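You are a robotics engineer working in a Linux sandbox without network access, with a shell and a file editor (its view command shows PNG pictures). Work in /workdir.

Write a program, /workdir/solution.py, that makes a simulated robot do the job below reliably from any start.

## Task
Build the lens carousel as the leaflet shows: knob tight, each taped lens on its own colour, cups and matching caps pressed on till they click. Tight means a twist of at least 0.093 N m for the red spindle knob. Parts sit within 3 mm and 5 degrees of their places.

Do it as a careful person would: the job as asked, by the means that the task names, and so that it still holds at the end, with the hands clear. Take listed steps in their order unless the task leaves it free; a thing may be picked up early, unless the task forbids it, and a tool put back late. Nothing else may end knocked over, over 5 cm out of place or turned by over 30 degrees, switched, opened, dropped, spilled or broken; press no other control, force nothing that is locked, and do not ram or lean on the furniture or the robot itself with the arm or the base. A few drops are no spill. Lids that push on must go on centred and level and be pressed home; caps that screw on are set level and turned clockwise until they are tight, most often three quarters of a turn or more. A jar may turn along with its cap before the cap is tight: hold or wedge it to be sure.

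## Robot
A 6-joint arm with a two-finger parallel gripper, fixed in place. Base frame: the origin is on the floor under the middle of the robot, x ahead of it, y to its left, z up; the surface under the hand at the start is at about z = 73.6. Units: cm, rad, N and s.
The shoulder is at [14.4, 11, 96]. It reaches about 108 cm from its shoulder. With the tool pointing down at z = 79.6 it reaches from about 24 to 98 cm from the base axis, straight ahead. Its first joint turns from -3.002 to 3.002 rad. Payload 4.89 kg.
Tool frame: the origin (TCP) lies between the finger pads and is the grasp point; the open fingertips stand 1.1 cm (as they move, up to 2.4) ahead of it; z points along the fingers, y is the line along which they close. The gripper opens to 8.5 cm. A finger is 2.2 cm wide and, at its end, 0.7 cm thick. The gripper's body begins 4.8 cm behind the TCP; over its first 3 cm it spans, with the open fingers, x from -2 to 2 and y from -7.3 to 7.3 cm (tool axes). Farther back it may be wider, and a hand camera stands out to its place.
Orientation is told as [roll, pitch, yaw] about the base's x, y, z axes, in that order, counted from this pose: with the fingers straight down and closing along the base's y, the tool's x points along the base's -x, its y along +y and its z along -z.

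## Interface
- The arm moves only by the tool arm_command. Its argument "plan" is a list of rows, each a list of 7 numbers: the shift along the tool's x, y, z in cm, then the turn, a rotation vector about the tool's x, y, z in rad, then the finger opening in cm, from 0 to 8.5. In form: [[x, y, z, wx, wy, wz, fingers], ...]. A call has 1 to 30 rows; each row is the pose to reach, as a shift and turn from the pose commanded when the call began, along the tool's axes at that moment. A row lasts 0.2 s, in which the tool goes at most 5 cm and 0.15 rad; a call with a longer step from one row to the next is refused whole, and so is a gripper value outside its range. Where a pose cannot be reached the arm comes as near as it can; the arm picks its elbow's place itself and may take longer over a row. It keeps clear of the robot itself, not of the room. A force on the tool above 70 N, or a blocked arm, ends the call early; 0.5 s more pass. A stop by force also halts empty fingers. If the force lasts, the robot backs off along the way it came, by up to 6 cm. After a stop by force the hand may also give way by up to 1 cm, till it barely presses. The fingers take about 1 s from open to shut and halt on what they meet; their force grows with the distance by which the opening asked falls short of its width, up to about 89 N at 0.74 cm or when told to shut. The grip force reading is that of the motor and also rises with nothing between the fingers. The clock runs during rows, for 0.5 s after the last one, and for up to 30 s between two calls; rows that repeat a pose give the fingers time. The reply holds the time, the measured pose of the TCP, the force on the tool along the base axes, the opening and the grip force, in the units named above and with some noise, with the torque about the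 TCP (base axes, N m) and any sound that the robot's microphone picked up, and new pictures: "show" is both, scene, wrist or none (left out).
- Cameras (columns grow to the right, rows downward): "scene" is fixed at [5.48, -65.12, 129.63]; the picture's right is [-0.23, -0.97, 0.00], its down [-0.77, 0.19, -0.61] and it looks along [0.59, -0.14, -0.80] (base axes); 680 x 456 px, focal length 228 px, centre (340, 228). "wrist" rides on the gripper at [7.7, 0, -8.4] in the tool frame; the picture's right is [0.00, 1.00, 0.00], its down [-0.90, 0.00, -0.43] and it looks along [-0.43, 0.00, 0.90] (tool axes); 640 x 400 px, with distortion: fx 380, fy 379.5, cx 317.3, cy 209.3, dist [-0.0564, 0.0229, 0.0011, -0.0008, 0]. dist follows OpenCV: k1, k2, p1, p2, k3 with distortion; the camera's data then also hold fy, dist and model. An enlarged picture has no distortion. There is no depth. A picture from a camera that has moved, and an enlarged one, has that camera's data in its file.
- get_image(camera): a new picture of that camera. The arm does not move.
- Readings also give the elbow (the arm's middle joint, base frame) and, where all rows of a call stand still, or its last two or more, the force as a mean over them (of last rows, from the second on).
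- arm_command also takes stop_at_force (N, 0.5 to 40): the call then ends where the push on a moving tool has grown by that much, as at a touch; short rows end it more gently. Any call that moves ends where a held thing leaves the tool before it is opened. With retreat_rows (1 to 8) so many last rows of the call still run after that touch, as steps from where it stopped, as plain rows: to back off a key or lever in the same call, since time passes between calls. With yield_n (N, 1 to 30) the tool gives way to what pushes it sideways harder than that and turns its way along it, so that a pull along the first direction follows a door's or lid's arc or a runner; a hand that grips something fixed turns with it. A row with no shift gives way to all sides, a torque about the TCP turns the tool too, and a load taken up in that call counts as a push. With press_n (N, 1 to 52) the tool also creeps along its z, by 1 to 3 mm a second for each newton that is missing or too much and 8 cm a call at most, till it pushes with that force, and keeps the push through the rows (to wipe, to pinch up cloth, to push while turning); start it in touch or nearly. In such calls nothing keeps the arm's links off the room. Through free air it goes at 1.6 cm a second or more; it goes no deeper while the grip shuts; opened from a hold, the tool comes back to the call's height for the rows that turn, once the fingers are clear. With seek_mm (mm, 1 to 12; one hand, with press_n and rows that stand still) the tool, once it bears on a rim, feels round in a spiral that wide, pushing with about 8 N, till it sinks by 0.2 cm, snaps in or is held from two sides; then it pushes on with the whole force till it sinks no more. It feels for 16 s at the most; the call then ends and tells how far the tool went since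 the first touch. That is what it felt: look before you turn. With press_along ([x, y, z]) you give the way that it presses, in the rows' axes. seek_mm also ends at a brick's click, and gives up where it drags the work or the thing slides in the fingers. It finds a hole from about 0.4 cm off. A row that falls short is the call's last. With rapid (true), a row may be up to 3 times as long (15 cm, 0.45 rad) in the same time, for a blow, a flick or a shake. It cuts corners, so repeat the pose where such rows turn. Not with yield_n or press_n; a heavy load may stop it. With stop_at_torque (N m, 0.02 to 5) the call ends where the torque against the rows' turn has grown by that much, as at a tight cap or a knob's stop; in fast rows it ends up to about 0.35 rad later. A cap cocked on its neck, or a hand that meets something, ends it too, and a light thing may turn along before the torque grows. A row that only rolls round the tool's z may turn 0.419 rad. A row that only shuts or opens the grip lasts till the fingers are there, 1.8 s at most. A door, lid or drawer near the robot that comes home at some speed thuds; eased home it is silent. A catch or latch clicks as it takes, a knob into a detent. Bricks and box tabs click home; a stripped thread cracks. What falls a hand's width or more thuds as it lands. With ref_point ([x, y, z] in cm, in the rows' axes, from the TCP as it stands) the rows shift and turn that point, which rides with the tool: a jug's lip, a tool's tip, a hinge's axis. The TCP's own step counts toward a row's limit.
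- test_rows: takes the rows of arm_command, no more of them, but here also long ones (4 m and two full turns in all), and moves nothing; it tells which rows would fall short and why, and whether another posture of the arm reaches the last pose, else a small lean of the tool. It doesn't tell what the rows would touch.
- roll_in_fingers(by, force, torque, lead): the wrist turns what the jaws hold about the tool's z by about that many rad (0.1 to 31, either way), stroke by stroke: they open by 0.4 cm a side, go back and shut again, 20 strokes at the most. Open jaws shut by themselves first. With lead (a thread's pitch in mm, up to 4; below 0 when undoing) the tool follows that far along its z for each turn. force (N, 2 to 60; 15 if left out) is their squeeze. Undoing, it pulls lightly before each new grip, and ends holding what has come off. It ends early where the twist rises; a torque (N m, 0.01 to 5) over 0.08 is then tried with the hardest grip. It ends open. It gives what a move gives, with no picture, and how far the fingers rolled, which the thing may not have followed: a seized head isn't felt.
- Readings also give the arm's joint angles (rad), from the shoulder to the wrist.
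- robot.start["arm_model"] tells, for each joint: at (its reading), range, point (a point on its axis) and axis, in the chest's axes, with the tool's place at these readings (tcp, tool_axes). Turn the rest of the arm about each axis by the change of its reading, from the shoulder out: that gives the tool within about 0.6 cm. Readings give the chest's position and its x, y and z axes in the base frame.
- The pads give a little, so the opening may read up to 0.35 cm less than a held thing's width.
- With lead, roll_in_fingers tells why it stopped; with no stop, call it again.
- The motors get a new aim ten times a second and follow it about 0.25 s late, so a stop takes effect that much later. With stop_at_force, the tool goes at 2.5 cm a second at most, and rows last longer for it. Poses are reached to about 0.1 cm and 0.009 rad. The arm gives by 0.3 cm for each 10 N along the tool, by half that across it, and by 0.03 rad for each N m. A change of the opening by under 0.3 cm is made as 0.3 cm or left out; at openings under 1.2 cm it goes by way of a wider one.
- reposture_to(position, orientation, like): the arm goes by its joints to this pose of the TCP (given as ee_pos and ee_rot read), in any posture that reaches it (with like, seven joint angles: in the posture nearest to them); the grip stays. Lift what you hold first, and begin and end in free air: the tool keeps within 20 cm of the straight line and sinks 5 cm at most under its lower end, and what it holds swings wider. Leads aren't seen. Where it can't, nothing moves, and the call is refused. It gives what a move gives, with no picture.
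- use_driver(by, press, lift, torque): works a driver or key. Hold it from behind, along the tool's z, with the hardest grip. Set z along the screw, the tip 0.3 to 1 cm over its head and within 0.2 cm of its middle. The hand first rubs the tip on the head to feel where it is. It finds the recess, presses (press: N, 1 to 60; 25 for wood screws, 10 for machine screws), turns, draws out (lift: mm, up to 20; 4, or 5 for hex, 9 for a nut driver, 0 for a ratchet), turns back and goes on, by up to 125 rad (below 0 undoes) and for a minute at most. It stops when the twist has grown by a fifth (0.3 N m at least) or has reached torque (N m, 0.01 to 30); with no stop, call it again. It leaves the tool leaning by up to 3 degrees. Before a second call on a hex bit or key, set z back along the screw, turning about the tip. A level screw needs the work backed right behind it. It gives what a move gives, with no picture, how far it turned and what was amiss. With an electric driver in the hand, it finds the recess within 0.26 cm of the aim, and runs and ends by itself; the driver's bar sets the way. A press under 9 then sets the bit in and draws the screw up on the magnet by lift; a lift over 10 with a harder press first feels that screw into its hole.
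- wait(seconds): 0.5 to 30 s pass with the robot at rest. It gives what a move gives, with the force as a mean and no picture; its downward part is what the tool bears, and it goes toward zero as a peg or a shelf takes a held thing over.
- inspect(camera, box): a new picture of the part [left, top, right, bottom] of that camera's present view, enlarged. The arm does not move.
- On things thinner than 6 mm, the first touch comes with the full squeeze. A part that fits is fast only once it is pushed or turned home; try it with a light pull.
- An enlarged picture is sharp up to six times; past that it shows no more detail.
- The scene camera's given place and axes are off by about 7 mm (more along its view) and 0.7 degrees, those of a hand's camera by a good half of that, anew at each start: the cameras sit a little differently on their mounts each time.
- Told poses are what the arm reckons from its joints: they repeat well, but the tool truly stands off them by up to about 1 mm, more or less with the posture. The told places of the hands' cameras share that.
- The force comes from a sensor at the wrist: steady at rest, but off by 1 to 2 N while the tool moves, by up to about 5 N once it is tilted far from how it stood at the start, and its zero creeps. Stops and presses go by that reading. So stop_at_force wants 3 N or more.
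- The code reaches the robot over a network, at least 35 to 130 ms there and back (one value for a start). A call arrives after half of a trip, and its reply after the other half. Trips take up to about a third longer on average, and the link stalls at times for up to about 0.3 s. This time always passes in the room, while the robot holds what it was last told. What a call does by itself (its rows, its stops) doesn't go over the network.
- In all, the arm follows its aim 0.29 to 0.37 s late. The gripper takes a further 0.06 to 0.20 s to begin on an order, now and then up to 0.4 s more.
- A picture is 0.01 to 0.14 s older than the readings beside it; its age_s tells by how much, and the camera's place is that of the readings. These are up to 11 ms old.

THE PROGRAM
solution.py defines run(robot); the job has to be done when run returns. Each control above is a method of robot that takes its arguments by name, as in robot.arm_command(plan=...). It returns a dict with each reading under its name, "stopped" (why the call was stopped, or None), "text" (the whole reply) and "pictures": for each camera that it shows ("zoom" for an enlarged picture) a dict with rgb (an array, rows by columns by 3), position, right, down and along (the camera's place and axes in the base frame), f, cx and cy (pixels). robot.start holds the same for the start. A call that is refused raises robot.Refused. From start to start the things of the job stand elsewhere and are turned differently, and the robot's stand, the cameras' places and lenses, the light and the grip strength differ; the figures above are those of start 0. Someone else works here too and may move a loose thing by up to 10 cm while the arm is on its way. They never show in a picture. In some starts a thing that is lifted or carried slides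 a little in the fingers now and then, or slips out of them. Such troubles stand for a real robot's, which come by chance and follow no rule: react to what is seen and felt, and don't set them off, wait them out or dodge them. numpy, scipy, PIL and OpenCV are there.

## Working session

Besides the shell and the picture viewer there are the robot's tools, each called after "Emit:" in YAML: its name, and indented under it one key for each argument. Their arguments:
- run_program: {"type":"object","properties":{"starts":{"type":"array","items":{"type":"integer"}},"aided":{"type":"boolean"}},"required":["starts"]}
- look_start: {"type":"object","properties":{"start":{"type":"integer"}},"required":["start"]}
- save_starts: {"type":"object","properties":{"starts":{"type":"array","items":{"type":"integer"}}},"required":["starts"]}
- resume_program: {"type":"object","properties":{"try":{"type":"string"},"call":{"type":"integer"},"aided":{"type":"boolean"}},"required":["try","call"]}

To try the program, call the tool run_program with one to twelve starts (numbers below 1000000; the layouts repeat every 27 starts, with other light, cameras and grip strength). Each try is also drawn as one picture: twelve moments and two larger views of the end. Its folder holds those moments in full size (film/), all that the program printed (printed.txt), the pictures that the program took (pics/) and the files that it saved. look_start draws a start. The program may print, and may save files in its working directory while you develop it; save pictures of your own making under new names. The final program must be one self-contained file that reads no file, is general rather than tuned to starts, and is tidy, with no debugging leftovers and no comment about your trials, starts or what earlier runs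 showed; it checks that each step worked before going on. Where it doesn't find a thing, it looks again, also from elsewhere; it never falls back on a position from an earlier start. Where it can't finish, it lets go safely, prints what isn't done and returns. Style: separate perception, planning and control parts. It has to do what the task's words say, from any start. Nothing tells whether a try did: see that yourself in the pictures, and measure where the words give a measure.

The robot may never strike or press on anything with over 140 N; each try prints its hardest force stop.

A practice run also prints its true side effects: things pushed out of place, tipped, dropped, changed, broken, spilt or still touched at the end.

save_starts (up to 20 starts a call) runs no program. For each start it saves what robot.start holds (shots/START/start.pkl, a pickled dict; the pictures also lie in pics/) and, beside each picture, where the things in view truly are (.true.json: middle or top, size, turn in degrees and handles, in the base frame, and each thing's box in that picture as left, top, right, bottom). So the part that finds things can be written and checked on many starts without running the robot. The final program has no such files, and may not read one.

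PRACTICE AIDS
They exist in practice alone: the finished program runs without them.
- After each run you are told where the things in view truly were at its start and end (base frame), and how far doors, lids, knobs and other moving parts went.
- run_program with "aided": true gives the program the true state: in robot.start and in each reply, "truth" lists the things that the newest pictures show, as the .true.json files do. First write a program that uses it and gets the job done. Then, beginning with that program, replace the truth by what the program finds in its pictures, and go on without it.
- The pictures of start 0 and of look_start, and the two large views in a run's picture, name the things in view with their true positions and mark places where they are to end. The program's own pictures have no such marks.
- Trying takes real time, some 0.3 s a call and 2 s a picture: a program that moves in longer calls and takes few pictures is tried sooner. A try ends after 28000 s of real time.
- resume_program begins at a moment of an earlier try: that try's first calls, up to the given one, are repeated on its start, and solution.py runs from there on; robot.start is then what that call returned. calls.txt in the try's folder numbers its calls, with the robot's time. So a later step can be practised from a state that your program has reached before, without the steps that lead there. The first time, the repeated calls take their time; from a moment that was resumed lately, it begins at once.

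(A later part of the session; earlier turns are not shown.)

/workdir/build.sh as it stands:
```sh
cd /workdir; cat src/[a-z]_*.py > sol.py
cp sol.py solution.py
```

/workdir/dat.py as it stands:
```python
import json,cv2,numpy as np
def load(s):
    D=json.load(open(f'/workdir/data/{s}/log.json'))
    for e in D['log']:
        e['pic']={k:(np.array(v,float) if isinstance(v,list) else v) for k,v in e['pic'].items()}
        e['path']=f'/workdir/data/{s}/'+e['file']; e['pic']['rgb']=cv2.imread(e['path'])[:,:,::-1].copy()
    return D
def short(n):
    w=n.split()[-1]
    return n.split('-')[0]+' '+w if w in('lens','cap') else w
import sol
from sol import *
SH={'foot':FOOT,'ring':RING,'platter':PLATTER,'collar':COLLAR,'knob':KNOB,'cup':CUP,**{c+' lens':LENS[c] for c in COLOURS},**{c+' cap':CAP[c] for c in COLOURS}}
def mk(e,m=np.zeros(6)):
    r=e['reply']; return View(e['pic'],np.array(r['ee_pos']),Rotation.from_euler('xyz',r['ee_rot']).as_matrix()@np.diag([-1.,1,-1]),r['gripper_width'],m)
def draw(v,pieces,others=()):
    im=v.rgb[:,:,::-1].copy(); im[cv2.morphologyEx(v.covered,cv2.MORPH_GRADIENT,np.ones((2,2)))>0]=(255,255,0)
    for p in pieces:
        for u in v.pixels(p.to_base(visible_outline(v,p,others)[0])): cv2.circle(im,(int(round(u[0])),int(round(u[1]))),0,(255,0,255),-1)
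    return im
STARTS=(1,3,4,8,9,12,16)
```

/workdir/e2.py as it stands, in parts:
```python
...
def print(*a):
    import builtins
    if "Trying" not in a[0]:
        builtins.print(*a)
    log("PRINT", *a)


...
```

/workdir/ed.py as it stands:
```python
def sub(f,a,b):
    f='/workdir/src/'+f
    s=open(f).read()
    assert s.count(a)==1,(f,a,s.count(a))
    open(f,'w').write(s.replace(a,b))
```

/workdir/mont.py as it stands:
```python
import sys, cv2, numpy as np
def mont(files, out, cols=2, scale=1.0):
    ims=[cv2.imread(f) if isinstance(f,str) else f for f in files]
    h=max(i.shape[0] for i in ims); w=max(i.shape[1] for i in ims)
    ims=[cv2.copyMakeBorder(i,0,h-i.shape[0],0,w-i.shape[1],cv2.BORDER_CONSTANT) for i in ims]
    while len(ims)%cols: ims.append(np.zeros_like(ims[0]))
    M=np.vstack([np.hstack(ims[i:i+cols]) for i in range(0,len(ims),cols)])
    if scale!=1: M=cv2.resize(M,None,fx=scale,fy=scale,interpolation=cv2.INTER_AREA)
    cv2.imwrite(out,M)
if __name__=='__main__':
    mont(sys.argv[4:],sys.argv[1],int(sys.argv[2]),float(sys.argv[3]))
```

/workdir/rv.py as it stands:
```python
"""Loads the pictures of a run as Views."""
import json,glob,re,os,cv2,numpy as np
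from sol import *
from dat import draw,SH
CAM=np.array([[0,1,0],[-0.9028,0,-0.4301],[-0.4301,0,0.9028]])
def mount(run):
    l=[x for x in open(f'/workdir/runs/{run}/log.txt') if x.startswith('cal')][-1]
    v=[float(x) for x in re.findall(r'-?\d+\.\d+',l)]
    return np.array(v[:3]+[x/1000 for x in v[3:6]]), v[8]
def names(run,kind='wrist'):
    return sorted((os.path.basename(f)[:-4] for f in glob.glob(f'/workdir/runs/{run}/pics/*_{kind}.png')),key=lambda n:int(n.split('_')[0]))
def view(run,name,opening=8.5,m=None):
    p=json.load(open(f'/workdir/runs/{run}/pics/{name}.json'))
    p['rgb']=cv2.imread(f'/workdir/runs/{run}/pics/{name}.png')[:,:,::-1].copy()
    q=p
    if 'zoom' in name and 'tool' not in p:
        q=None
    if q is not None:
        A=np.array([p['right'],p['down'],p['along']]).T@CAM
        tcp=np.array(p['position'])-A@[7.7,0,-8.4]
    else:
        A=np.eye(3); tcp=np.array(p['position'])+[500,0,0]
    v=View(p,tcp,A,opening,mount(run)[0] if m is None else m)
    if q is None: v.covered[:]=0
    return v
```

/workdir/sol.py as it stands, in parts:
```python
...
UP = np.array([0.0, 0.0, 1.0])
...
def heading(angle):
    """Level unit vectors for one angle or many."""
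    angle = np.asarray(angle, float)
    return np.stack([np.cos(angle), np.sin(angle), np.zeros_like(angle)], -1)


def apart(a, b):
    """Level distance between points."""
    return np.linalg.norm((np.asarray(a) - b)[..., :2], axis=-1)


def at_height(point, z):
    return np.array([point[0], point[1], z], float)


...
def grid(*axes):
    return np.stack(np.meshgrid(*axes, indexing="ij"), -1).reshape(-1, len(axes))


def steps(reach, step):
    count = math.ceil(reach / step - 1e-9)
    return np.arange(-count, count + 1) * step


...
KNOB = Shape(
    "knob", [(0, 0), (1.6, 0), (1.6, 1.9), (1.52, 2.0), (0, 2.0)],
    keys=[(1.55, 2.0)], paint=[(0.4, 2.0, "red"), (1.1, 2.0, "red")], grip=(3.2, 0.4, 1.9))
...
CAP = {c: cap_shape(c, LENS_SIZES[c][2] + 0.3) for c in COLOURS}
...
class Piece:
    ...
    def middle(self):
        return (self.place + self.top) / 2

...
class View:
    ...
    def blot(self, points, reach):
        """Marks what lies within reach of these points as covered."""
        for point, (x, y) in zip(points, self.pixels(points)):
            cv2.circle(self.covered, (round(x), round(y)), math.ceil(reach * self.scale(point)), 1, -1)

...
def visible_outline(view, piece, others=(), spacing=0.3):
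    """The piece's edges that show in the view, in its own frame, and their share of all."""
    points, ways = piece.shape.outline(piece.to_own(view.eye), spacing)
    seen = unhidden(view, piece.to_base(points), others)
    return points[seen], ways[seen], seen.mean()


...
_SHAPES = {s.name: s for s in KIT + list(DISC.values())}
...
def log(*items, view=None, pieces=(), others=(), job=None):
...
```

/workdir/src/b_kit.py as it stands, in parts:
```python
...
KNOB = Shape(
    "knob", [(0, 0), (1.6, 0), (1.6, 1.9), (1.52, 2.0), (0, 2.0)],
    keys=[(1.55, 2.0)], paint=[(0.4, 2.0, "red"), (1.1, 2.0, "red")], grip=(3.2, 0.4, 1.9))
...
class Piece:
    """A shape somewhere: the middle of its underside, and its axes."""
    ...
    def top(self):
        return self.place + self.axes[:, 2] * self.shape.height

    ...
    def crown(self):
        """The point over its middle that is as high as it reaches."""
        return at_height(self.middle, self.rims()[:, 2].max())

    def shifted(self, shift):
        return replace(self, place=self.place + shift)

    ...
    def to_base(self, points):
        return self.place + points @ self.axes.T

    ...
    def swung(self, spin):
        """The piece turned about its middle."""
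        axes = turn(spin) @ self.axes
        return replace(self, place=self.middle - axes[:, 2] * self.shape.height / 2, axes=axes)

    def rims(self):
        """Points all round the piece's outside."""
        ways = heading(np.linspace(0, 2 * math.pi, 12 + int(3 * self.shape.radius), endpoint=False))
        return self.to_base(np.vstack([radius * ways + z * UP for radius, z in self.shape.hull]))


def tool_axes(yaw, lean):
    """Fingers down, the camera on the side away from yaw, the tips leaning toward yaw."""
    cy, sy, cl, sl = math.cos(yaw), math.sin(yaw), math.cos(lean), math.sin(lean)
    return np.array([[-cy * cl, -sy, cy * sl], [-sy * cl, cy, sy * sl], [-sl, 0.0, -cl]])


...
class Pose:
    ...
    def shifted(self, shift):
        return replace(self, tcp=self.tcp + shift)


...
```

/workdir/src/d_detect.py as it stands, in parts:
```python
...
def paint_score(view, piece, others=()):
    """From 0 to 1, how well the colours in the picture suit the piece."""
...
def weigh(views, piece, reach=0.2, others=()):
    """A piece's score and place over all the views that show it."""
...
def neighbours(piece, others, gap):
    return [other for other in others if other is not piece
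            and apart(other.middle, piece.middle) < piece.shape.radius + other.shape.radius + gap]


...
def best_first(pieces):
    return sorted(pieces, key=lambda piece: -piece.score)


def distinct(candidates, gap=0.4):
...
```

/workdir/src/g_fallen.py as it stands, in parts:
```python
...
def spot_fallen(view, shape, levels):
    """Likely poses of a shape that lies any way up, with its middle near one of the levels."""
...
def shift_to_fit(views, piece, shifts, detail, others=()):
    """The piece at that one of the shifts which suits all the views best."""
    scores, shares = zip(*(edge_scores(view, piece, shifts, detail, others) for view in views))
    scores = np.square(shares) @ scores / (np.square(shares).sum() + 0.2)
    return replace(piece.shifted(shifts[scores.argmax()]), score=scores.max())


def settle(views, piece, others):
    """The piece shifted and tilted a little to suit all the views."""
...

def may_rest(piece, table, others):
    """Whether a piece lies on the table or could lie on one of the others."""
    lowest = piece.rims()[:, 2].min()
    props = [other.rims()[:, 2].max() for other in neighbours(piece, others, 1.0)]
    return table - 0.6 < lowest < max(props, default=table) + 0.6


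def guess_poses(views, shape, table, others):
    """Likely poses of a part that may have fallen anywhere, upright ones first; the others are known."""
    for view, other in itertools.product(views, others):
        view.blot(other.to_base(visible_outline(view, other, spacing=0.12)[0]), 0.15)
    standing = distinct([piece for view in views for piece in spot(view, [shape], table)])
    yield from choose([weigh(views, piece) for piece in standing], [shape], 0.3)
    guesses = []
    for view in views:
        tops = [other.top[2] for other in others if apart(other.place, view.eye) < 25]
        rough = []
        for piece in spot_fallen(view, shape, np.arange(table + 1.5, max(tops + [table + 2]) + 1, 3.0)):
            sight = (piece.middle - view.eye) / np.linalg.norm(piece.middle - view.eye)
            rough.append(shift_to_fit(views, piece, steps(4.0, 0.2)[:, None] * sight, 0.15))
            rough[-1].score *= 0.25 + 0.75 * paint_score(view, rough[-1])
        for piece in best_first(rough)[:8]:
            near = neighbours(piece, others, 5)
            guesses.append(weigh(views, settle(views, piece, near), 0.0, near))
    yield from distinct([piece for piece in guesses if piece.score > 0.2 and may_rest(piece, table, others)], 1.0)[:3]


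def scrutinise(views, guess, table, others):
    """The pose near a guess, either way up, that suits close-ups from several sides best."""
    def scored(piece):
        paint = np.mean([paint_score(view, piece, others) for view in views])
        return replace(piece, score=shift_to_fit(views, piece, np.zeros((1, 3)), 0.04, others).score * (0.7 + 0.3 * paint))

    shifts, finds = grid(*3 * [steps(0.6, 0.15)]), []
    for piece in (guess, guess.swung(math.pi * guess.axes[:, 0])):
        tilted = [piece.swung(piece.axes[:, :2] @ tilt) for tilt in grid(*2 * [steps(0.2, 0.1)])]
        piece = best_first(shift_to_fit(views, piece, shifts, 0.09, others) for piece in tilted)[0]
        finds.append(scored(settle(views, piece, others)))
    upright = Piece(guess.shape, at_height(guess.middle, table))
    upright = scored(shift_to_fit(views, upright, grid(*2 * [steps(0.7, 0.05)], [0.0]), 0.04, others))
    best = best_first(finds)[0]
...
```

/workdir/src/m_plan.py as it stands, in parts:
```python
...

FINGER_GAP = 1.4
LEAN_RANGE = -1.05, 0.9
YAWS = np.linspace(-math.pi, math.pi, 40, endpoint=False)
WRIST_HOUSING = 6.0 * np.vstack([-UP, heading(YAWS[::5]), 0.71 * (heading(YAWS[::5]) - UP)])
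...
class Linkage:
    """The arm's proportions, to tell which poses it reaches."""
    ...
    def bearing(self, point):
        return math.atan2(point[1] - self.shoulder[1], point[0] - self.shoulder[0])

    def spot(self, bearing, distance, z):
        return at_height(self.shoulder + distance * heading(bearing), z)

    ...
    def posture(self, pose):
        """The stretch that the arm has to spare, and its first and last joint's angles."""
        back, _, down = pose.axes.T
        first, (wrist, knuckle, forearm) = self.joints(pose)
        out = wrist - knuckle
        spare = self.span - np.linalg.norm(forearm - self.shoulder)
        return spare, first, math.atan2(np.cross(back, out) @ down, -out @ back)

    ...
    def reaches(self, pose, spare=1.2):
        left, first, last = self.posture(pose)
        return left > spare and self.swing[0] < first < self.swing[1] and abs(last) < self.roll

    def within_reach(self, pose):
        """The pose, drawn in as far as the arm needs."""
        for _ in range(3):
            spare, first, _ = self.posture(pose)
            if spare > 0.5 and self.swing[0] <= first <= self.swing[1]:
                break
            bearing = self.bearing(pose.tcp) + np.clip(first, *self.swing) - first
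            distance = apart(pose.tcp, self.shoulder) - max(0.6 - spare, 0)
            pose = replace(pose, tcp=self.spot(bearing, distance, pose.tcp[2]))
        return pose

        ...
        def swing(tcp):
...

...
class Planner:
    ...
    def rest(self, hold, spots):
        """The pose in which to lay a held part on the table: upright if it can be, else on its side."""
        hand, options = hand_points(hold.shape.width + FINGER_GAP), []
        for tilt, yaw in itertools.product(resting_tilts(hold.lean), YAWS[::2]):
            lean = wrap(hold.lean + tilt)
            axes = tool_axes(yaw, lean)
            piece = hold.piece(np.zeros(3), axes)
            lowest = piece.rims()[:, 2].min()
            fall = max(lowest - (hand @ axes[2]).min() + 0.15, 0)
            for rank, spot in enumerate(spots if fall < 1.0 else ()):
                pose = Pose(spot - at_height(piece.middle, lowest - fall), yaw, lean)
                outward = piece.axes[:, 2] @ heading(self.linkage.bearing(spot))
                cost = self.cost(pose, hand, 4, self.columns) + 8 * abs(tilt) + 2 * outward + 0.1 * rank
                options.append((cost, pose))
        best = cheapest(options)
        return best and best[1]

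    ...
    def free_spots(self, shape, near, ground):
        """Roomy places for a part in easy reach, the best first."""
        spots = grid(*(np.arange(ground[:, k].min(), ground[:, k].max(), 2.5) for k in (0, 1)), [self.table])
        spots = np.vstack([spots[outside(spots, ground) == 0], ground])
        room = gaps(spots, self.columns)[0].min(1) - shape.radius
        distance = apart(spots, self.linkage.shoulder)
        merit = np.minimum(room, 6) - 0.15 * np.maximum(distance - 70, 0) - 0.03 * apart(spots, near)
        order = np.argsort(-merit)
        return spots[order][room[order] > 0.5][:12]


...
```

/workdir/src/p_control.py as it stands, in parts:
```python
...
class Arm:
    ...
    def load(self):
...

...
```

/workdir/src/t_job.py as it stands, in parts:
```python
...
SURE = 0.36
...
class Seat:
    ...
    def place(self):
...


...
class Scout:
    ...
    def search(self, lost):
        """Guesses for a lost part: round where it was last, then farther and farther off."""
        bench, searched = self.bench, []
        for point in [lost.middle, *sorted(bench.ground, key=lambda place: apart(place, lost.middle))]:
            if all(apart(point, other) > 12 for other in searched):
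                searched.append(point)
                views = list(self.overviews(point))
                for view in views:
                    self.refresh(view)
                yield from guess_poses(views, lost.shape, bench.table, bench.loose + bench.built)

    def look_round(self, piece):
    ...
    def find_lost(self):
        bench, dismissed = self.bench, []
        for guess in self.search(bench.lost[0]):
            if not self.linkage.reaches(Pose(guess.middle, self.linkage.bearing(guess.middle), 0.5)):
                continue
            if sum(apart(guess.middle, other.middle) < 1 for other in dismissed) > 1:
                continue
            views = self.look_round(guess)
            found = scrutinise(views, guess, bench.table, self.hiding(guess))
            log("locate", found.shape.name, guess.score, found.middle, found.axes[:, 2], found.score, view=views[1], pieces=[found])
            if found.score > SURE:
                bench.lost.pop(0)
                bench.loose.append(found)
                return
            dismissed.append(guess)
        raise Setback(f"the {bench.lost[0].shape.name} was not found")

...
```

Emit:
run_program:
  starts: [7,14,19,15,28,29]

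```text
start 7: the program ran to its end; ended at 5723 s after 2377 calls; force stops 0; side effects: none; picture: runs/027_start7/film.png
truly, at the start (base frame, cm): iron carousel foot middle [55.8, -51.0, 78.8], turned -44.0 degrees; nylon glide ring middle [55.5, -27.6, 75.2], turned 159.0 degrees; pegged wooden platter middle [76.3, -36.3, 76.5], turned 105.0 degrees; brass collar middle [65.4, -20.8, 75.0], turned -91.0 degrees; blue-taped lens middle [19.5, -43.5, 77.5], turned 27.0 degrees; green-taped lens middle [21.7, -56.3, 77.9], turned -133.0 degrees; yellow-taped lens middle [39.1, -55.9, 77.0], turned -175.0 degrees; white-taped lens middle [15.4, -81.0, 78.3], turned -101.0 degrees; red spindle knob middle [44.9, -22.2, 75.6], turned -16.0 degrees; grey lens cup middle [37.7, -29.6, 75.7], turned -79.0 degrees; blue-dotted cap middle [36.8, -68.8, 75.2], turned 139.0 degrees; grey lens cup middle [43.3, -41.0, 75.7], turned 58.0 degrees; green-dotted cap middle [14.3, -62.2, 75.2], turned 35.0 degrees; grey lens cup middle [28.8, -40.7, 75.7], turned -3.0 degrees; yellow-dotted cap middle [14.8, -51.3, 75.2], turned -157.0 degrees; grey lens cup middle [47.6, -62.9, 75.7], turned 95.0 degrees
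truly, at the end (base frame, cm): pegged wooden platter middle [55.9, -51.0, 79.3], turned 84.0 degrees; blue-taped lens middle [60.0, -56.1, 82.5], turned -130.0 degrees; green-taped lens middle [60.9, -46.8, 82.9], turned -106.0 degrees; yellow-taped lens middle [51.7, -45.8, 82.0], turned -160.0 degrees; white-taped lens middle [50.7, -55.2, 83.3], turned -68.0 degrees; red spindle knob middle [55.8, -51.0, 83.1], turned -144.0 degrees; grey lens cup middle [61.0, -46.8, 79.7], turned -113.0 degrees; blue-dotted cap middle [36.8, -68.8, 75.2], turned 139.0 degrees; grey lens cup middle [51.7, -45.8, 79.7], turned 69.0 degrees; green-dotted cap middle [14.3, -62.2, 75.2], turned 35.0 degrees; grey lens cup middle [60.0, -56.1, 79.7], turned 6.0 degrees; yellow-dotted cap middle [51.7, -45.8, 84.3], turned -114.0 degrees; grey lens cup middle [50.7, -55.1, 79.7], turned 99.0 degrees; white-dotted cap middle [50.7, -55.2, 86.7], turned 166.0 degrees; lab box inner wall middle [-2.1, -80.7, 74.8], turned to 0.0 degrees (shut 90.0, open 0.0); lab box right front ear middle [-13.0, -76.1, 74.8], turned to -0.0 degrees (shut 90.0, open 0.0)
truly, parts that move: lab box inner wall turns from 90 (shut) to 0 (open) degrees: 0 at the start, 0 to 0 on the way, 0 at the end; lab box right front ear turns from 90 (shut) to 0 (open) degrees: -0 at the start, -0 to -0 on the way, -0 at the end
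Stopped, as the yellow-dotted cap was not found. Not done: yellow-dotted cap, green-dotted cap, blue-dotted cap.

start 14: the program ran to its end; ended at 4946 s after 1943 calls; force stops 0; side effects: none; picture: runs/027_start14/film.png
truly, at the start (base frame, cm): iron carousel foot middle [63.3, -43.8, 77.4], turned -128.0 degrees; nylon glide ring middle [63.9, -4.4, 73.8], turned -44.0 degrees; pegged wooden platter middle [79.4, -21.2, 75.1], turned -29.0 degrees; brass collar middle [65.1, -31.0, 73.6], turned -92.0 degrees; blue-taped lens middle [37.8, -54.6, 76.1], turned -55.0 degrees; green-taped lens middle [43.2, -77.3, 76.5], turned 0.0 degrees; yellow-taped lens middle [57.6, -57.4, 75.6], turned 46.0 degrees; white-taped lens middle [79.9, -46.1, 76.9], turned 55.0 degrees; red spindle knob middle [74.9, -37.0, 74.2], turned -114.0 degrees; grey lens cup middle [55.7, -29.8, 74.3], turned 75.0 degrees; blue-dotted cap middle [51.0, -66.0, 73.8], turned -88.0 degrees; grey lens cup middle [49.8, -50.7, 74.3], turned -40.0 degrees; green-dotted cap middle [33.8, -64.3, 73.8], turned 168.0 degrees; grey lens cup middle [47.6, -36.1, 74.3], turned -155.0 degrees; yellow-dotted cap middle [54.7, -75.4, 73.8], turned 147.0 degrees; grey lens cup middle [28.9, -74.2, 74.3], turned 5.0 degrees
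truly, at the end (base frame, cm): iron carousel foot middle [63.3, -43.8, 77.4], turned -128.0 degrees; pegged wooden platter middle [63.3, -43.8, 77.9], turned -50.0 degrees; brass collar middle [63.3, -43.8, 80.2], turned 25.0 degrees; blue-taped lens middle [37.8, -54.6, 76.1], turned -55.0 degrees; green-taped lens middle [43.2, -77.3, 76.5], turned 0.0 degrees; yellow-taped lens middle [57.6, -57.4, 75.6], turned 46.0 degrees; white-taped lens middle [79.9, -46.1, 76.9], turned 55.0 degrees; red spindle knob middle [71.5, -22.3, 74.8], turned -90.0 degrees; grey lens cup middle [55.7, -29.8, 74.3], turned 75.0 degrees; blue-dotted cap middle [51.0, -66.0, 73.8], turned -88.0 degrees; grey lens cup middle [49.8, -50.7, 74.3], turned -40.0 degrees; green-dotted cap middle [33.8, -64.3, 73.8], turned 168.0 degrees; grey lens cup middle [47.6, -36.1, 74.3], turned -155.0 degrees; yellow-dotted cap middle [54.7, -75.4, 73.8], turned 147.0 degrees; grey lens cup middle [28.9, -74.2, 74.3], turned 5.0 degrees; white-dotted cap middle [64.4, -65.6, 73.8], turned 119.0 degrees
Stopped, as the knob was not found. Not done: knob, cup, cup, cup, cup, white-taped lens, yellow-taped lens, green-taped lens, blue-taped lens, white-dotted cap, yellow-dotted cap, green-dotted cap, blue-dotted cap.

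start 19: the program ran to its end; ended at 4939 s after 1947 calls; force stops 0; side effects: none; picture: runs/027_start19/film.png
truly, at the start (base frame, cm): iron carousel foot middle [67.1, -44.1, 77.7], turned 161.0 degrees; nylon glide ring middle [68.7, -0.3, 74.1], turned 103.0 degrees; pegged wooden platter middle [75.7, -20.9, 75.4], turned 39.0 degrees; brass collar middle [61.5, -7.1, 73.9], turned -120.0 degrees; blue-taped lens middle [48.2, -71.9, 76.4], turned 118.0 degrees; green-taped lens middle [44.2, -40.7, 76.8], turned 143.0 degrees; yellow-taped lens middle [59.5, -57.5, 75.9], turned -84.0 degrees; white-taped lens middle [21.5, -68.1, 77.2], turned 9.0 degrees; red spindle knob middle [58.8, -32.9, 74.5], turned 25.0 degrees; grey lens cup middle [52.4, -26.5, 74.6], turned 71.0 degrees; blue-dotted cap middle [35.3, -79.4, 74.1], turned -174.0 degrees; grey lens cup middle [41.6, -31.2, 74.6], turned -101.0 degrees; green-dotted cap middle [29.0, -58.9, 74.1], turned 68.0 degrees; grey lens cup middle [34.5, -44.3, 74.6], turned -3.0 degrees; yellow-dotted cap middle [39.4, -60.8, 74.1], turned 46.0 degrees; grey lens cup middle [46.9, -56.5, 74.6], turned -13.0 degrees
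truly, at the end (base frame, cm): pegged wooden platter middle [67.1, -44.1, 78.2], turned 42.0 degrees; brass collar middle [67.1, -44.1, 80.5], turned -140.0 degrees; blue-taped lens middle [48.2, -71.9, 76.4], turned 118.0 degrees; green-taped lens middle [44.2, -40.7, 76.8], turned 143.0 degrees; yellow-taped lens middle [59.5, -57.5, 75.9], turned -84.0 degrees; white-taped lens middle [21.5, -68.1, 77.2], turned 9.0 degrees; red spindle knob middle [64.8, -24.3, 75.1], turned -147.0 degrees; grey lens cup middle [52.4, -26.5, 74.6], turned 71.0 degrees; blue-dotted cap middle [35.3, -79.4, 74.1], turned -174.0 degrees; grey lens cup middle [41.6, -31.2, 74.6], turned -101.0 degrees; green-dotted cap middle [29.0, -58.9, 74.1], turned 68.0 degrees; grey lens cup middle [34.5, -44.3, 74.6], turned -3.0 degrees; yellow-dotted cap middle [39.4, -60.8, 74.1], turned 46.0 degrees; grey lens cup middle [46.9, -56.5, 74.6], turned -13.0 degrees; white-dotted cap middle [51.9, -63.4, 74.1], turned 26.0 degrees; lab box inner wall middle [13.1, -81.4, 73.7], turned to 0.0 degrees (shut 90.0, open 0.0)
truly, parts that move: lab box inner wall turns from 90 (shut) to 0 (open) degrees: 0 at the start, 0 to 0 on the way, 0 at the end
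Stopped, as the knob was not found. Not done: knob, cup, cup, cup, cup, white-taped lens, yellow-taped lens, green-taped lens, blue-taped lens, white-dotted cap, yellow-dotted cap, green-dotted cap, blue-dotted cap.

start 15: the program ran to its end; ended at 4850 s after 2066 calls; force stops 0; side effects: none; picture: runs/027_start15/film.png
truly, at the start (base frame, cm): iron carousel foot middle [67.3, -50.6, 78.1], turned -140.0 degrees; nylon glide ring middle [74.9, -17.5, 74.5], turned -117.0 degrees; pegged wooden platter middle [88.0, -31.9, 75.8], turned -50.0 degrees; brass collar middle [46.6, -36.5, 74.3], turned 129.0 degrees; blue-taped lens middle [49.9, -77.3, 76.8], turned 76.0 degrees; green-taped lens middle [44.4, -61.9, 77.2], turned -170.0 degrees; yellow-taped lens middle [51.5, -46.6, 76.3], turned 138.0 degrees; white-taped lens middle [37.2, -82.3, 77.6], turned 153.0 degrees; red spindle knob middle [65.2, -21.5, 74.9], turned 97.0 degrees; grey lens cup middle [67.5, -30.2, 75.0], turned -118.0 degrees; blue-dotted cap middle [36.9, -68.3, 74.5], turned -121.0 degrees; grey lens cup middle [56.8, -36.3, 75.0], turned -59.0 degrees; green-dotted cap middle [29.3, -65.5, 74.5], turned -41.0 degrees; grey lens cup middle [43.2, -43.3, 75.0], turned 46.0 degrees; yellow-dotted cap middle [32.3, -74.6, 74.5], turned -110.0 degrees; grey lens cup middle [37.8, -53.0, 75.0], turned 37.0 degrees
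truly, at the end (base frame, cm): pegged wooden platter middle [67.3, -50.6, 78.6], turned -119.0 degrees; brass collar middle [67.3, -50.6, 80.9], turned 140.0 degrees; blue-taped lens middle [65.6, -44.3, 81.8], turned 81.0 degrees; green-taped lens middle [61.0, -52.4, 82.2], turned -128.0 degrees; yellow-taped lens middle [69.1, -56.9, 81.3], turned 123.0 degrees; white-taped lens middle [73.8, -48.8, 82.6], turned -165.0 degrees; red spindle knob middle [67.3, -50.6, 82.4], turned 144.0 degrees; grey lens cup middle [73.7, -48.7, 79.0], turned -46.0 degrees; blue-dotted cap middle [65.6, -44.3, 84.6], turned -98.0 degrees; grey lens cup middle [65.5, -44.2, 79.0], turned -66.0 degrees; green-dotted cap middle [61.0, -52.4, 85.4], turned -23.0 degrees; grey lens cup middle [69.2, -56.9, 79.0], turned 61.0 degrees; yellow-dotted cap middle [69.1, -56.9, 83.5], turned -86.0 degrees; grey lens cup middle [61.0, -52.4, 79.0], turned 77.0 degrees; white-dotted cap middle [73.8, -48.8, 86.1], turned 112.0 degrees
The carousel is built.

start 28: the program ran to its end; ended at 5500 s after 2159 calls; force stops 0; side effects: none; picture: runs/027_start28/film.png
truly, at the start (base frame, cm): iron carousel foot middle [73.7, -35.9, 77.4], turned -124.0 degrees; nylon glide ring middle [78.7, -9.9, 73.8], turned 68.0 degrees; pegged wooden platter middle [94.9, -21.5, 75.1], turned -163.0 degrees; brass collar middle [68.8, -1.3, 73.6], turned -139.0 degrees; blue-taped lens middle [64.5, -48.6, 76.1], turned -59.0 degrees; green-taped lens middle [34.5, -65.3, 76.5], turned -139.0 degrees; yellow-taped lens middle [86.3, -41.2, 75.6], turned -17.0 degrees; white-taped lens middle [73.4, -52.0, 76.9], turned -120.0 degrees; red spindle knob middle [77.6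, 3.5, 74.2], turned 105.0 degrees; grey lens cup middle [65.3, -9.3, 74.3], turned 52.0 degrees; blue-dotted cap middle [60.4, -71.4, 73.8], turned -43.0 degrees; grey lens cup middle [54.8, -29.6, 74.3], turned 157.0 degrees; green-dotted cap middle [34.8, -52.4, 73.8], turned -5.0 degrees; grey lens cup middle [62.4, -21.3, 74.3], turned -125.0 degrees; yellow-dotted cap middle [53.1, -48.4, 73.8], turned 34.0 degrees; grey lens cup middle [46.6, -64.7, 74.3], turned -75.0 degrees
truly, at the end (base frame, cm): pegged wooden platter middle [73.7, -35.9, 77.9], turned 138.0 degrees; brass collar middle [73.7, -35.9, 80.2], turned -151.0 degrees; blue-taped lens middle [64.5, -48.6, 76.1], turned -59.0 degrees; green-taped lens middle [34.5, -65.3, 76.5], turned -139.0 degrees; yellow-taped lens middle [86.3, -41.2, 75.6], turned -17.0 degrees; white-taped lens middle [73.4, -52.0, 76.9], turned -120.0 degrees; red spindle knob middle [74.4, 1.4, 74.8], turned -139.0 degrees; grey lens cup middle [65.3, -9.3, 74.3], turned 52.0 degrees; blue-dotted cap middle [60.4, -71.4, 73.8], turned -43.0 degrees; grey lens cup middle [54.8, -29.6, 74.3], turned 157.0 degrees; green-dotted cap middle [34.8, -52.4, 73.8], turned -5.0 degrees; grey lens cup middle [62.4, -21.3, 74.3], turned -125.0 degrees; yellow-dotted cap middle [53.1, -48.4, 73.8], turned 34.0 degrees; grey lens cup middle [46.6, -64.7, 74.3], turned -75.0 degrees; white-dotted cap middle [69.9, -64.1, 73.8], turned 29.0 degrees; lab box inner wall middle [32.9, -81.1, 73.4], turned to 0.0 degrees (shut 90.0, open 0.0)
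truly, parts that move: lab box inner wall turns from 90 (shut) to 0 (open) degrees: 0 at the start, 0 to 0 on the way, 0 at the end
Stopped, as the knob was not found. Not done: knob, cup, cup, cup, cup, white-taped lens, yellow-taped lens, green-taped lens, blue-taped lens, white-dotted cap, yellow-dotted cap, green-dotted cap, blue-dotted cap.

start 29: the program ran to its end; ended at 2758 s after 1447 calls; force stops 0; side effects: none; picture: runs/027_start29/film.png
truly, at the start (base frame, cm): iron carousel foot middle [55.1, -36.9, 77.4], turned -122.0 degrees; nylon glide ring middle [58.2, -2.1, 73.8], turned 62.0 degrees; pegged wooden platter middle [79.2, -23.2, 75.1], turned 114.0 degrees; brass collar middle [53.8, -9.2, 73.6], turned 55.0 degrees; blue-taped lens middle [42.3, -58.0, 76.1], turned 153.0 degrees; green-taped lens middle [30.1, -76.0, 76.5], turned 176.0 degrees; yellow-taped lens middle [71.7, -42.7, 75.6], turned -15.0 degrees; white-taped lens middle [63.6, -52.4, 76.9], turned 83.0 degrees; red spindle knob middle [60.5, -17.0, 74.2], turned 14.0 degrees; grey lens cup middle [52.1, -15.5, 74.3], turned -123.0 degrees; blue-dotted cap middle [32.6, -64.9, 73.8], turned 119.0 degrees; grey lens cup middle [42.9, -45.1, 74.3], turned -82.0 degrees; green-dotted cap middle [21.1, -59.6, 73.8], turned 130.0 degrees; grey lens cup middle [42.6, -28.2, 74.3], turned 161.0 degrees; yellow-dotted cap middle [49.9, -68.6, 73.8], turned 45.0 degrees; grey lens cup middle [34.2, -52.8, 74.3], turned 95.0 degrees
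truly, at the end (base frame, cm): pegged wooden platter middle [55.1, -36.9, 77.9], turned 87.0 degrees; brass collar middle [55.2, -37.0, 80.2], turned -158.0 degrees; blue-taped lens middle [59.7, -41.9, 81.1], turned 173.0 degrees; green-taped lens middle [60.1, -32.5, 81.5], turned -104.0 degrees; yellow-taped lens middle [50.7, -32.0, 80.6], turned -27.0 degrees; white-taped lens middle [50.3, -41.4, 81.9], turned -58.0 degrees; red spindle knob middle [55.1, -36.9, 81.7], turned -24.0 degrees; grey lens cup middle [60.0, -32.5, 78.3], turned -81.0 degrees; blue-dotted cap middle [32.6, -64.9, 73.8], turned 119.0 degrees; grey lens cup middle [50.3, -41.4, 78.3], turned -56.0 degrees; green-dotted cap middle [53.7, -13.8, 76.1], turned 91.0 degrees; grey lens cup middle [50.7, -32.1, 78.3], turned 162.0 degrees; yellow-dotted cap middle [50.7, -32.0, 82.7], turned 58.0 degrees; grey lens cup middle [59.6, -41.8, 78.3], turned 119.0 degrees; white-dotted cap middle [50.3, -41.4, 85.3], turned 27.0 degrees
Stopped, as a pose was out of reach. Not done: green-dotted cap, blue-dotted cap.
```

```bash
cd /workdir; for r in 14 19 28 15; do echo == $r; grep -A400 "tumble" runs/027_start$r/log.txt | grep "scrut\|locate\|PRINT" | cut -c1-130 | head -7; done; echo == 7; grep -A400 "INJECT yellow-d" runs/027_start7/log.txt | grep "INJ\|scrut\|locate\|PRINT" | cut -c1-130 | head -9; echo == 29;  grep -A400 "INJECT green-d" runs/027_start29/log.txt | grep "INJ\|locate\|PRINT\|stop\|grasp\|carry" | cut -c1-200 | head -24
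```

```text
== 14
PRINT Trying again: INJECTED tumble of knob.
  scrutinise 0.52 [[0.59 1.00] [0.63 -1.00]]
locate knob 0.76 [70.11 -21.58 74.29] [0.00 -0.00 -1.00] 0.63 @v052
  scrutinise 0.25 [[0.26 1.00] [0.27 -1.00]]
locate knob 0.40 [71.10 -22.25 74.27] [0.00 0.00 1.00] 0.25 @v057
  scrutinise 0.26 [[0.28 0.74] [0.28 -0.72]]
locate knob 0.48 [71.11 -22.25 74.27] [0.00 0.00 1.00] 0.26 @v058
== 19
PRINT Trying again: INJECTED tumble of knob.
  scrutinise 0.23 [[0.25 0.98] [0.22 -0.99]]
locate knob 0.42 [64.71 -24.35 74.44] [0.00 0.00 1.00] 0.23 @v033
  scrutinise 0.22 [[0.25 0.84] [0.24 -0.79]]
locate knob 0.48 [64.65 -24.35 74.44] [0.00 0.00 1.00] 0.22 @v034
  scrutinise 0.19 [[0.16 1.00] [0.24 -0.99]]
locate knob 0.31 [64.00 -23.47 73.89] [-0.09 0.10 -0.99] 0.24 @v035
== 28
PRINT Trying again: INJECTED tumble of knob.
  scrutinise 0.21 [[0.25 0.96] [0.19 -0.96]]
locate knob 0.39 [74.27 1.25 74.15] [0.00 0.00 1.00] 0.21 @v042
  scrutinise 0.22 [[0.27 0.79] [0.20 -0.90]]
locate knob 0.48 [74.17 1.63 74.73] [0.49 -0.36 0.79] 0.27 @v043
  scrutinise 0.19 [[0.27 -0.94] [0.21 0.99]]
locate knob 0.32 [54.23 -29.86 74.33] [0.10 -0.32 -0.94] 0.27 @v044
== 15
PRINT Trying again: INJECTED tumble of knob.
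  scrutinise 0.52 [[0.59 1.00] [0.65 -1.00]]
locate knob 0.75 [71.00 -17.35 74.89] [0.00 -0.00 -1.00] 0.65 @v033
  scrutinise 0.22 [[0.18 0.97] [0.16 -0.97]]
locate knob 0.33 [71.89 -19.96 74.90] [0.00 0.00 1.00] 0.22 @v039
  scrutinise 0.21 [[0.50 -0.02] [0.63 -0.00]]
locate knob 0.46 [71.85 -19.73 75.55] [-1.00 -0.00 -0.00] 0.63 @v040
== 7
INJECT yellow-dotted cap [51.81 -45.78 85.35]
PRINT Trying again: INJ yellow-d.
  scrutinise 0.01 [[0.07 0.01] [0.09 0.01]]
locate yellow-dotted cap 0.25 [72.00 -69.04 77.87] [-0.74 -0.67 0.01] 0.09 @v166
  scrutinise 0.08 [[0.26 -0.16] [0.20 0.16]]
locate yellow-dotted cap 0.24 [42.84 -82.60 77.92] [0.58 -0.80 -0.16] 0.26 @v167
  scrutinise 0.00 [[0.24 0.19] [0.22 -0.18]]
locate yellow-dotted cap 0.25 [55.82 -39.88 77.64] [-0.19 -0.96 0.19] 0.24 @v168
  scrutinise 0.05 [[0.13 -0.44] [0.11 0.37]]
== 29
INJECT green-dotted cap [59.99 -26.84 85.87]
PRINT Trying again: INJ green-do.
locate green-dotted cap 0.41 [52.28 -14.31 73.81] [-0.01 0.01 -1.00] 0.52 @v214
grasp [53.48 -14.63 75.36] -0.25 -1.05 [17.37 -0.48 -0.11] False
carry [55.29 -13.60 78.83] -3.14 0.53 [28.39 -0.43 2.76]
locate green-dotted cap 0.40 [53.77 -13.85 76.12] [-1.00 -0.00 -0.01] 0.64 @v220
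PRINT Trying again: a pose was out of reach.
PRINT Trying again: a pose was out of reach.
PRINT Trying again: a pose was out of reach.
PRINT Trying again: a pose was out of reach.
PRINT Trying again: a pose was out of reach.
PRINT Trying again: a pose was out of reach.
PRINT Trying again: a pose was out of reach.
PRINT Trying again: a pose was out of reach.
PRINT Stopped, as a pose was out of reach. Not done: green-dotted cap, blue-dotted cap.
```

```bash
cd /workdir && python3 mont.py tmp/m.png 4 0.7 runs/027_start14/v052.jpg runs/027_start14/v058.jpg runs/027_start19/v034.jpg runs/027_start28/v043.jpg runs/027_start15/v033.jpg runs/027_start15/v040.jpg runs/027_start29/v214.jpg runs/027_start29/v220.jpg; grep -B8 "tumble" runs/027_start14/log.txt | cut -c1-120 | head -3; grep -A400 "tumble" runs/027_start15/log.txt | grep "locate knob\|grasp\|carry" | cut -c1-130 | head -12;  tail -25 runs/027_start29/calls.txt | cut -c1-200 | head -12
```

```text
fix knob [75.00 -37.09 73.27] [-0.10 -0.04 0.00] 0.64 1.00 @v048
fix knob [75.02 -37.08 73.27] [0.03 0.01 0.00] 0.60 0.48 @v049
grasp [75.04 -37.09 76.07] 0.29 0 [14.32 -0.66 -0.96] False
locate knob 0.75 [71.00 -17.35 74.89] [0.00 -0.00 -1.00] 0.65 @v033
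grasp [71.40 -18.24 76.25] -1.13 -1.05 [4.98 -0.63 0.27] False
carry [73.19 -19.89 78.16] -3.14 0.51 [9.72 -0.41 2.78]
locate knob 0.33 [71.89 -19.96 74.90] [0.00 0.00 1.00] 0.22 @v039
locate knob 0.46 [71.85 -19.73 75.55] [-1.00 -0.00 -0.00] 0.63 @v040
grasp [71.07 -19.75 76.87] -6.28 0.83 [38.89 -0.66 -0.49] False
carry [73.01 -20.67 77.92] -0.63 -0.75 [3.93 -0.52 0.08]
locate knob 0.72 [71.88 -19.91 74.90] [0.00 0.00 1.00] 0.66 @v045
grasp [71.94 -19.93 76.64] -0.45 0 [24.00 -0.49 -0.04] False
carry [67.49 -50.61 86.25] -0.85 -0.00 [11.57 -0.86 -0.01]
grasp [56.83 -36.18 76.47] -0.78 0 [30.42 -0.84 -0.06] False
carry [73.69 -48.54 82.48] -0.31 -0.00 [8.59 -0.78 -0.48]
1423 2697.9 s arm_command
1424 2699.6 s arm_command
1425 2700.6 s arm_command
1426 2702.1 s arm_command
1427 2707.8 s arm_command
1428 2710.3 s arm_command
1429 2711.3 s arm_command
1430 2712.8 s arm_command
1431 2718.7 s arm_command
1432 2720.4 s arm_command
1433 2721.4 s arm_command
1434 2722.9 s arm_command
```

View /workdir/tmp/m.png

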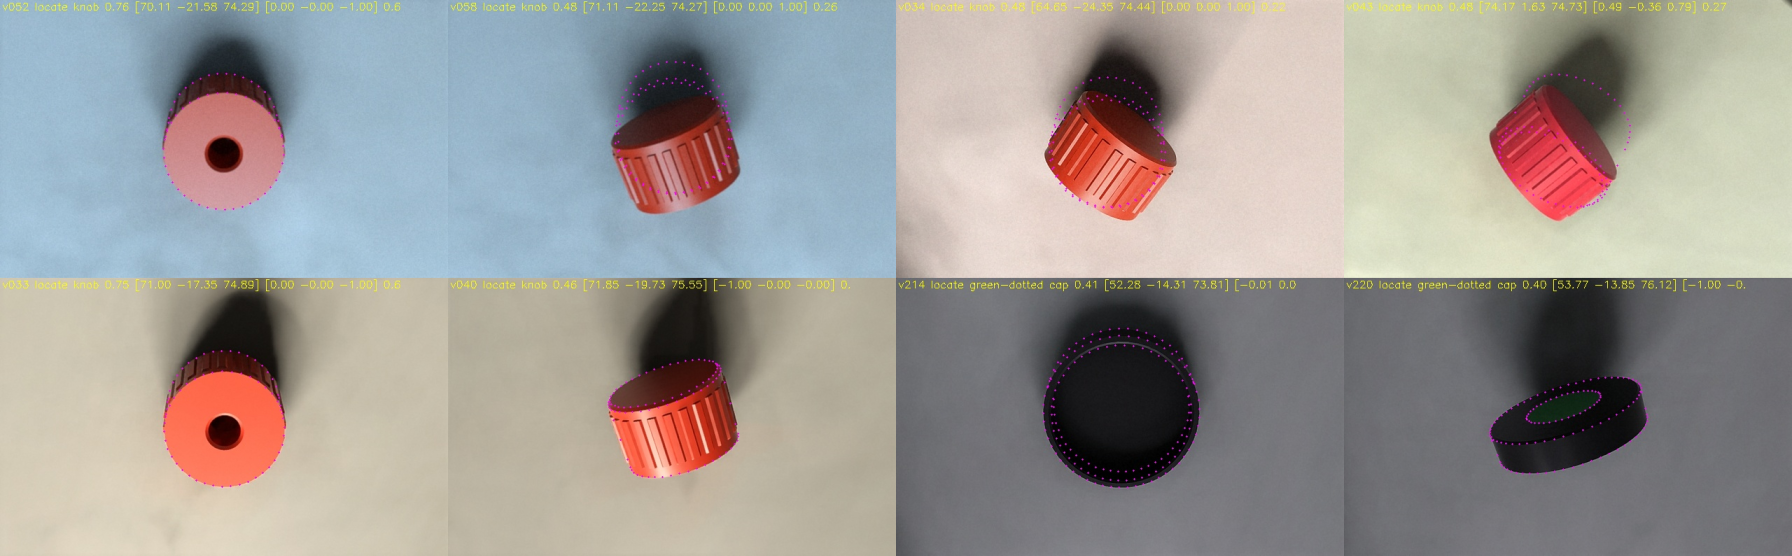

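```bash
cd /workdir && python3 - <<'E'
from ed import sub
G='g_fallen.py'
s=open('src/'+G).read()
i=s.index('def may_rest(')
s=s[:i]+'''def may_rest(piece, table, others):
    """Whether a piece is none of the others, and lies on the table or could lie on one of them."""
    near = neighbours(piece, others, 1.0)
    if any(np.linalg.norm(other.middle - piece.middle) < 1.2 and abs(other.shape.radius - piece.shape.radius) < 0.7
           for other in near):
        return False
    return table - 0.6 < piece.rims()[:, 2].min() < max([table] + [other.crown[2] for other in near]) + 0.6


def guess_upright(views, lost, table, others):
    """Likely places of a part that has dropped upright on the table, or on what was below it."""
    levels = {table} | {other.place[2] + z - sunk for other in neighbours(lost, others, 0)
                        for z in set(other.shape.section[:, 1]) if z for sunk in (0, 0.6)}
    guesses = [piece for level in {table + 0.5 * round((z - table) / 0.5) for z in levels}
               for view in views[:2] for piece in spot(view, [lost.shape], level)]
    guesses = [weigh(views, piece) for piece in guesses if may_rest(piece, table, others)]
    return distinct([piece for piece in guesses if piece.score > 0.3], 1.0)[:2]


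def guess_fallen(views, shape, table, others):
    """Likely poses of a part that may lie any way up; the others are known, and are blotted out."""
    for view, other in itertools.product(views, others):
        view.blot(other.to_base(visible_outline(view, other, spacing=0.12)[0]), 0.15)
    guesses = []
    for view in views:
        tops = [other.top[2] for other in others if apart(other.place, view.eye) < 25]
        rough = []
        for piece in spot_fallen(view, shape, np.arange(table + 1.5, max(tops + [table + 2]) + 1, 3.0)):
            sight = (piece.middle - view.eye) / np.linalg.norm(piece.middle - view.eye)
            rough.append(shift_to_fit(views, piece, steps(4.0, 0.2)[:, None] * sight, 0.15))
            rough[-1].score *= 0.25 + 0.75 * paint_score(view, rough[-1])
        for piece in best_first(rough)[:8]:
            near = neighbours(piece, others, 5)
            guesses.append(weigh(views, settle(views, piece, near), 0.0, near))
    return distinct([piece for piece in guesses if piece.score > 0.2 and may_rest(piece, table, others)], 1.5)[:3]


def scrutinise(views, guess, table, others):
    """The pose near a guess, any way up, that suits close-ups from several sides best."""
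    def scored(piece):
        paint = np.mean([paint_score(view, piece, others) for view in views])
        edges = shift_to_fit(views, piece, np.zeros((1, 3)), 0.04, others).score
        return replace(piece, score=edges * (0.7 + 0.3 * paint))

    def ranked(pieces, reach, step):
        shifts = grid(*3 * [steps(reach, step)])
        return best_first(shift_to_fit(views, piece, shifts, 0.6 * step, others) for piece in pieces)

    level = Piece(guess.shape, guess.middle - guess.shape.height / 2 * UP)
    ways_up = [level.swung(tilt * heading(spin)) for tilt in np.linspace(0, math.pi, 11)
               for spin in np.linspace(0, 2 * math.pi, 1 + int(20 * math.sin(tilt)), endpoint=False)]
    rough = ranked(ways_up, 1.2, 0.3)[:3] + [guess]
    finds = []
    for piece in rough + [rough[0].swung(math.pi * rough[0].axes[:, 0])]:
        tilted = [piece.swung(piece.axes[:, :2] @ tilt) for tilt in grid(*2 * [steps(0.11, 0.11)])]
        finds.append(scored(settle(views, ranked(tilted, 0.45, 0.15)[0], others)))
    best = best_first(finds)[0]
    upright = Piece(guess.shape, at_height(best.middle, table))
    upright = scored(shift_to_fit(views, upright, grid(*2 * [steps(0.7, 0.05)], [0.0]), 0.04, others))
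    log("  scrutinise", upright.score, [(f.score, f.axes[2, 2]) for f in finds])
    return upright if upright.score > best.score - 0.04 else best


'''
open('src/'+G,'w').write(s)
J='t_job.py'
sub(J,'''                yield from guess_poses(views, lost.shape, bench.table, bench.loose + bench.built)
''','''                yield from guess_upright(views, lost, bench.table, bench.loose + bench.built)
                yield from guess_fallen(views, lost.shape, bench.table, bench.loose + bench.built)
''')
sub(J,"            if found.score > SURE:\n                bench.lost.pop(0)","            if found.score > SURE and may_rest(found, bench.table, bench.loose + bench.built):\n                bench.lost.pop(0)")
sub('b_kit.py','''    "knob", [(0, 0), (1.6, 0), (1.6, 1.9), (1.52, 2.0), (0, 2.0)],''','''    "knob", [(0, 1.5), (0.4, 1.5), (0.4, 0.08), (0.48, 0), (1.6, 0), (1.6, 1.9), (1.52, 2.0), (0, 2.0)],''')
M='m_plan.py'
sub(M,'''        return left > spare and self.swing[0] < first < self.swing[1] and abs(last) < self.roll
''','''        return (left > spare and self.swing[0] < first < self.swing[1] and abs(last) < self.roll
                and not self.cramp(pose))

    def cramp(self, pose):
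        """By how much the wrist would be too near the shoulder."""
        return max(LEAST_STRETCH - apart(pose.tcp - self.hand * pose.axes[:, 2], self.shoulder), 0)
''')
sub(M,'''        """The pose, drawn in as far as the arm needs."""
''','''        """The pose, moved in or out as far as the arm needs."""
        pose = pose.shifted(self.cramp(pose) * heading(self.bearing(pose.tcp)))
''')
sub(M,"FINGER_GAP = 1.4\n","FINGER_GAP = 1.4\nLEAST_STRETCH = 30\n")
sub(M,"0.15 * np.maximum(distance - 70, 0)","0.15 * np.maximum(abs(distance - 66) - 5, 0)")
sub(M,'''    axes = tool_axes(yaw, lean)
    for back in range(11, 36):''','''    lean = np.clip(lean, -0.7, 0.5)
    axes = tool_axes(yaw, lean)
    for back in range(11, 36):''')
sub(J,'''            if not self.linkage.reaches(Pose(guess.middle, self.linkage.bearing(guess.middle), 0.5)):
''','''            if self.linkage.posture(Pose(guess.middle, self.linkage.bearing(guess.middle), 0.7))[0] < 0:
''')
E
sh x.sh e2.py; ls runs/027_start14/pics | grep png | wc -l; grep -n "call" runs/027_start14/log.txt | tail -2; ls runs/027_start14/pics | grep png | sort -n | awk -F_ '$1>300 && $1<420' | tr '\n' ' '; python3 -c "
import pickle,sol
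s=pickle.load(open('shots/0/start.pkl','rb'));l=sol.Linkage(s);print(l.hand,l.span)"
```

```text
835
61:== fit collar 340.70 call 217
99:== fit knob 513.20 call 314
301_wrist.png 302_zoom.png 305_zoom.png 312_zoom.png 314_zoom.png 320_zoom.png 322_wrist.png 323_zoom.png 327_zoom.png 333_zoom.png 335_zoom.png 337_zoom.png 339_zoom.png 355_zoom.png 357_zoom.png 359_wrist.png 360_zoom.png 364_zoom.png 370_zoom.png 372_zoom.png 377_wrist.png 380_wrist.png 383_wrist.png 385_zoom.png 387_zoom.png 389_zoom.png 391_wrist.png 392_zoom.png 396_zoom.png 402_zoom.png 404_zoom.png 411_wrist.png 414_wrist.png 417_wrist.png 419_zoom.png 24.19726087920891 81.70178279668781
```

```bash
cd /workdir && cat > t3.py <<'E'
from rv import *
import sol,time,pickle
sol.log=lambda *a,**k: print(' ',[np.round(x,2).tolist() if not isinstance(x,str) else x for x in a])
from builtins import print
def state(run):
    f=max(glob.glob(f'runs/{run}/state*.pkl'),key=lambda f:int(re.findall(r'state(\d+)',f)[0]))
    s=pickle.load(open(f,'rb'))
    return [Piece(sol._SHAPES[n],p,a) for n,p,a in s['loose']+s['built']], int(re.findall(r'state(\d+)',f)[0])
for run,sh,mid in (('027_start14',KNOB,(71.11,-22.25,74.27)),('027_start19',KNOB,(64.71,-24.35,74.44)),('027_start28',KNOB,(74.27,1.25,74.15)),('027_start7',CAP['yellow'],(51.8,-45.8,85.9))):
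    T=mount(run)[1]; others,n0=state(run); others=[o for o in others if o.shape is not sh]
    W=[int(n.split('_')[0]) for n in names(run)]; Z=[int(n.split('_')[0]) for n in names(run,'zoom')]
    tri=[W[i:i+3] for i in range(len(W)-2) if W[i]>n0 and W[i+2]-W[i]<=7]
    w=tri[1] if run.endswith('14') else tri[0]
    V=[view(run,f'{n}_wrist') for n in w]
    lost=Piece(sh,np.array(mid)-sh.height/2*UP)
    t=time.time(); g=guess_upright(V,lost,T,others); print(run,w,[(p.middle.round(1),round(p.score,2)) for p in g],round(time.time()-t,1))
    if sh is KNOB:
        z=[n for n in Z if n>w[2]][:3]
        t=time.time(); p=scrutinise([view(run,f'{n}_zoom') for n in z],lost,T,[]); print(z,p.middle.round(2),p.axes[:,2].round(2),p.score,round(time.time()-t,1))
E
python3 t3.py
```

```text
Traceback (most recent call last):
  File "/workdir/t3.py", line 16, in <module>
    t=time.time(); g=guess_upright(V,lost,T,others); print(run,w,[(p.middle.round(1),round(p.score,2)) for p in g],round(time.time()-t,1))
                     ^^^^^^^^^^^^^
NameError: name 'guess_upright' is not defined
```

```bash
cd /workdir && sh build.sh && python3 t3.py
```

```text
027_start14 [411, 414, 417] [(array([ 71.3, -22.3,  74.3]), np.float64(0.4))] 0.2
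  ['  scrutinise', 0.25, [[0.46, -0.02], [0.59, -0.01], [0.26, 0.99], [0.26, 0.99], [0.58, -0.01]]]
[419, 421, 423] [ 71.6  -22.36  74.84] [-1.    0.   -0.01] 0.5910492306045407 2.0
027_start19 [295, 297, 300] [(array([ 64.6, -24.1,  74.4]), np.float64(0.42))] 0.2
  ['  scrutinise', 0.24, [[0.43, 0.01], [0.29, 0.85], [0.25, 0.75], [0.25, 0.99], [0.61, -0.0]]]
[302, 304, 307] [ 64.81 -24.28  75.13] [-0.54  0.84 -0.  ] 0.6104686793410911 2.0
027_start28 [357, 359, 362] [(array([74.3,  1.5, 74.2]), np.float64(0.38))] 0.1
  ['  scrutinise', 0.21, [[0.27, 0.92], [0.27, 0.81], [0.24, 0.81], [0.22, 0.99], [0.13, -0.93]]]
[364, 366, 368] [74.26  1.55 74.4 ] [ 0.35 -0.18  0.92] 0.2743770761926041 2.0
027_start7 [1032, 1034, 1037] [(array([ 51.7, -45.8,  83.6]), np.float64(0.63))] 3.2
```

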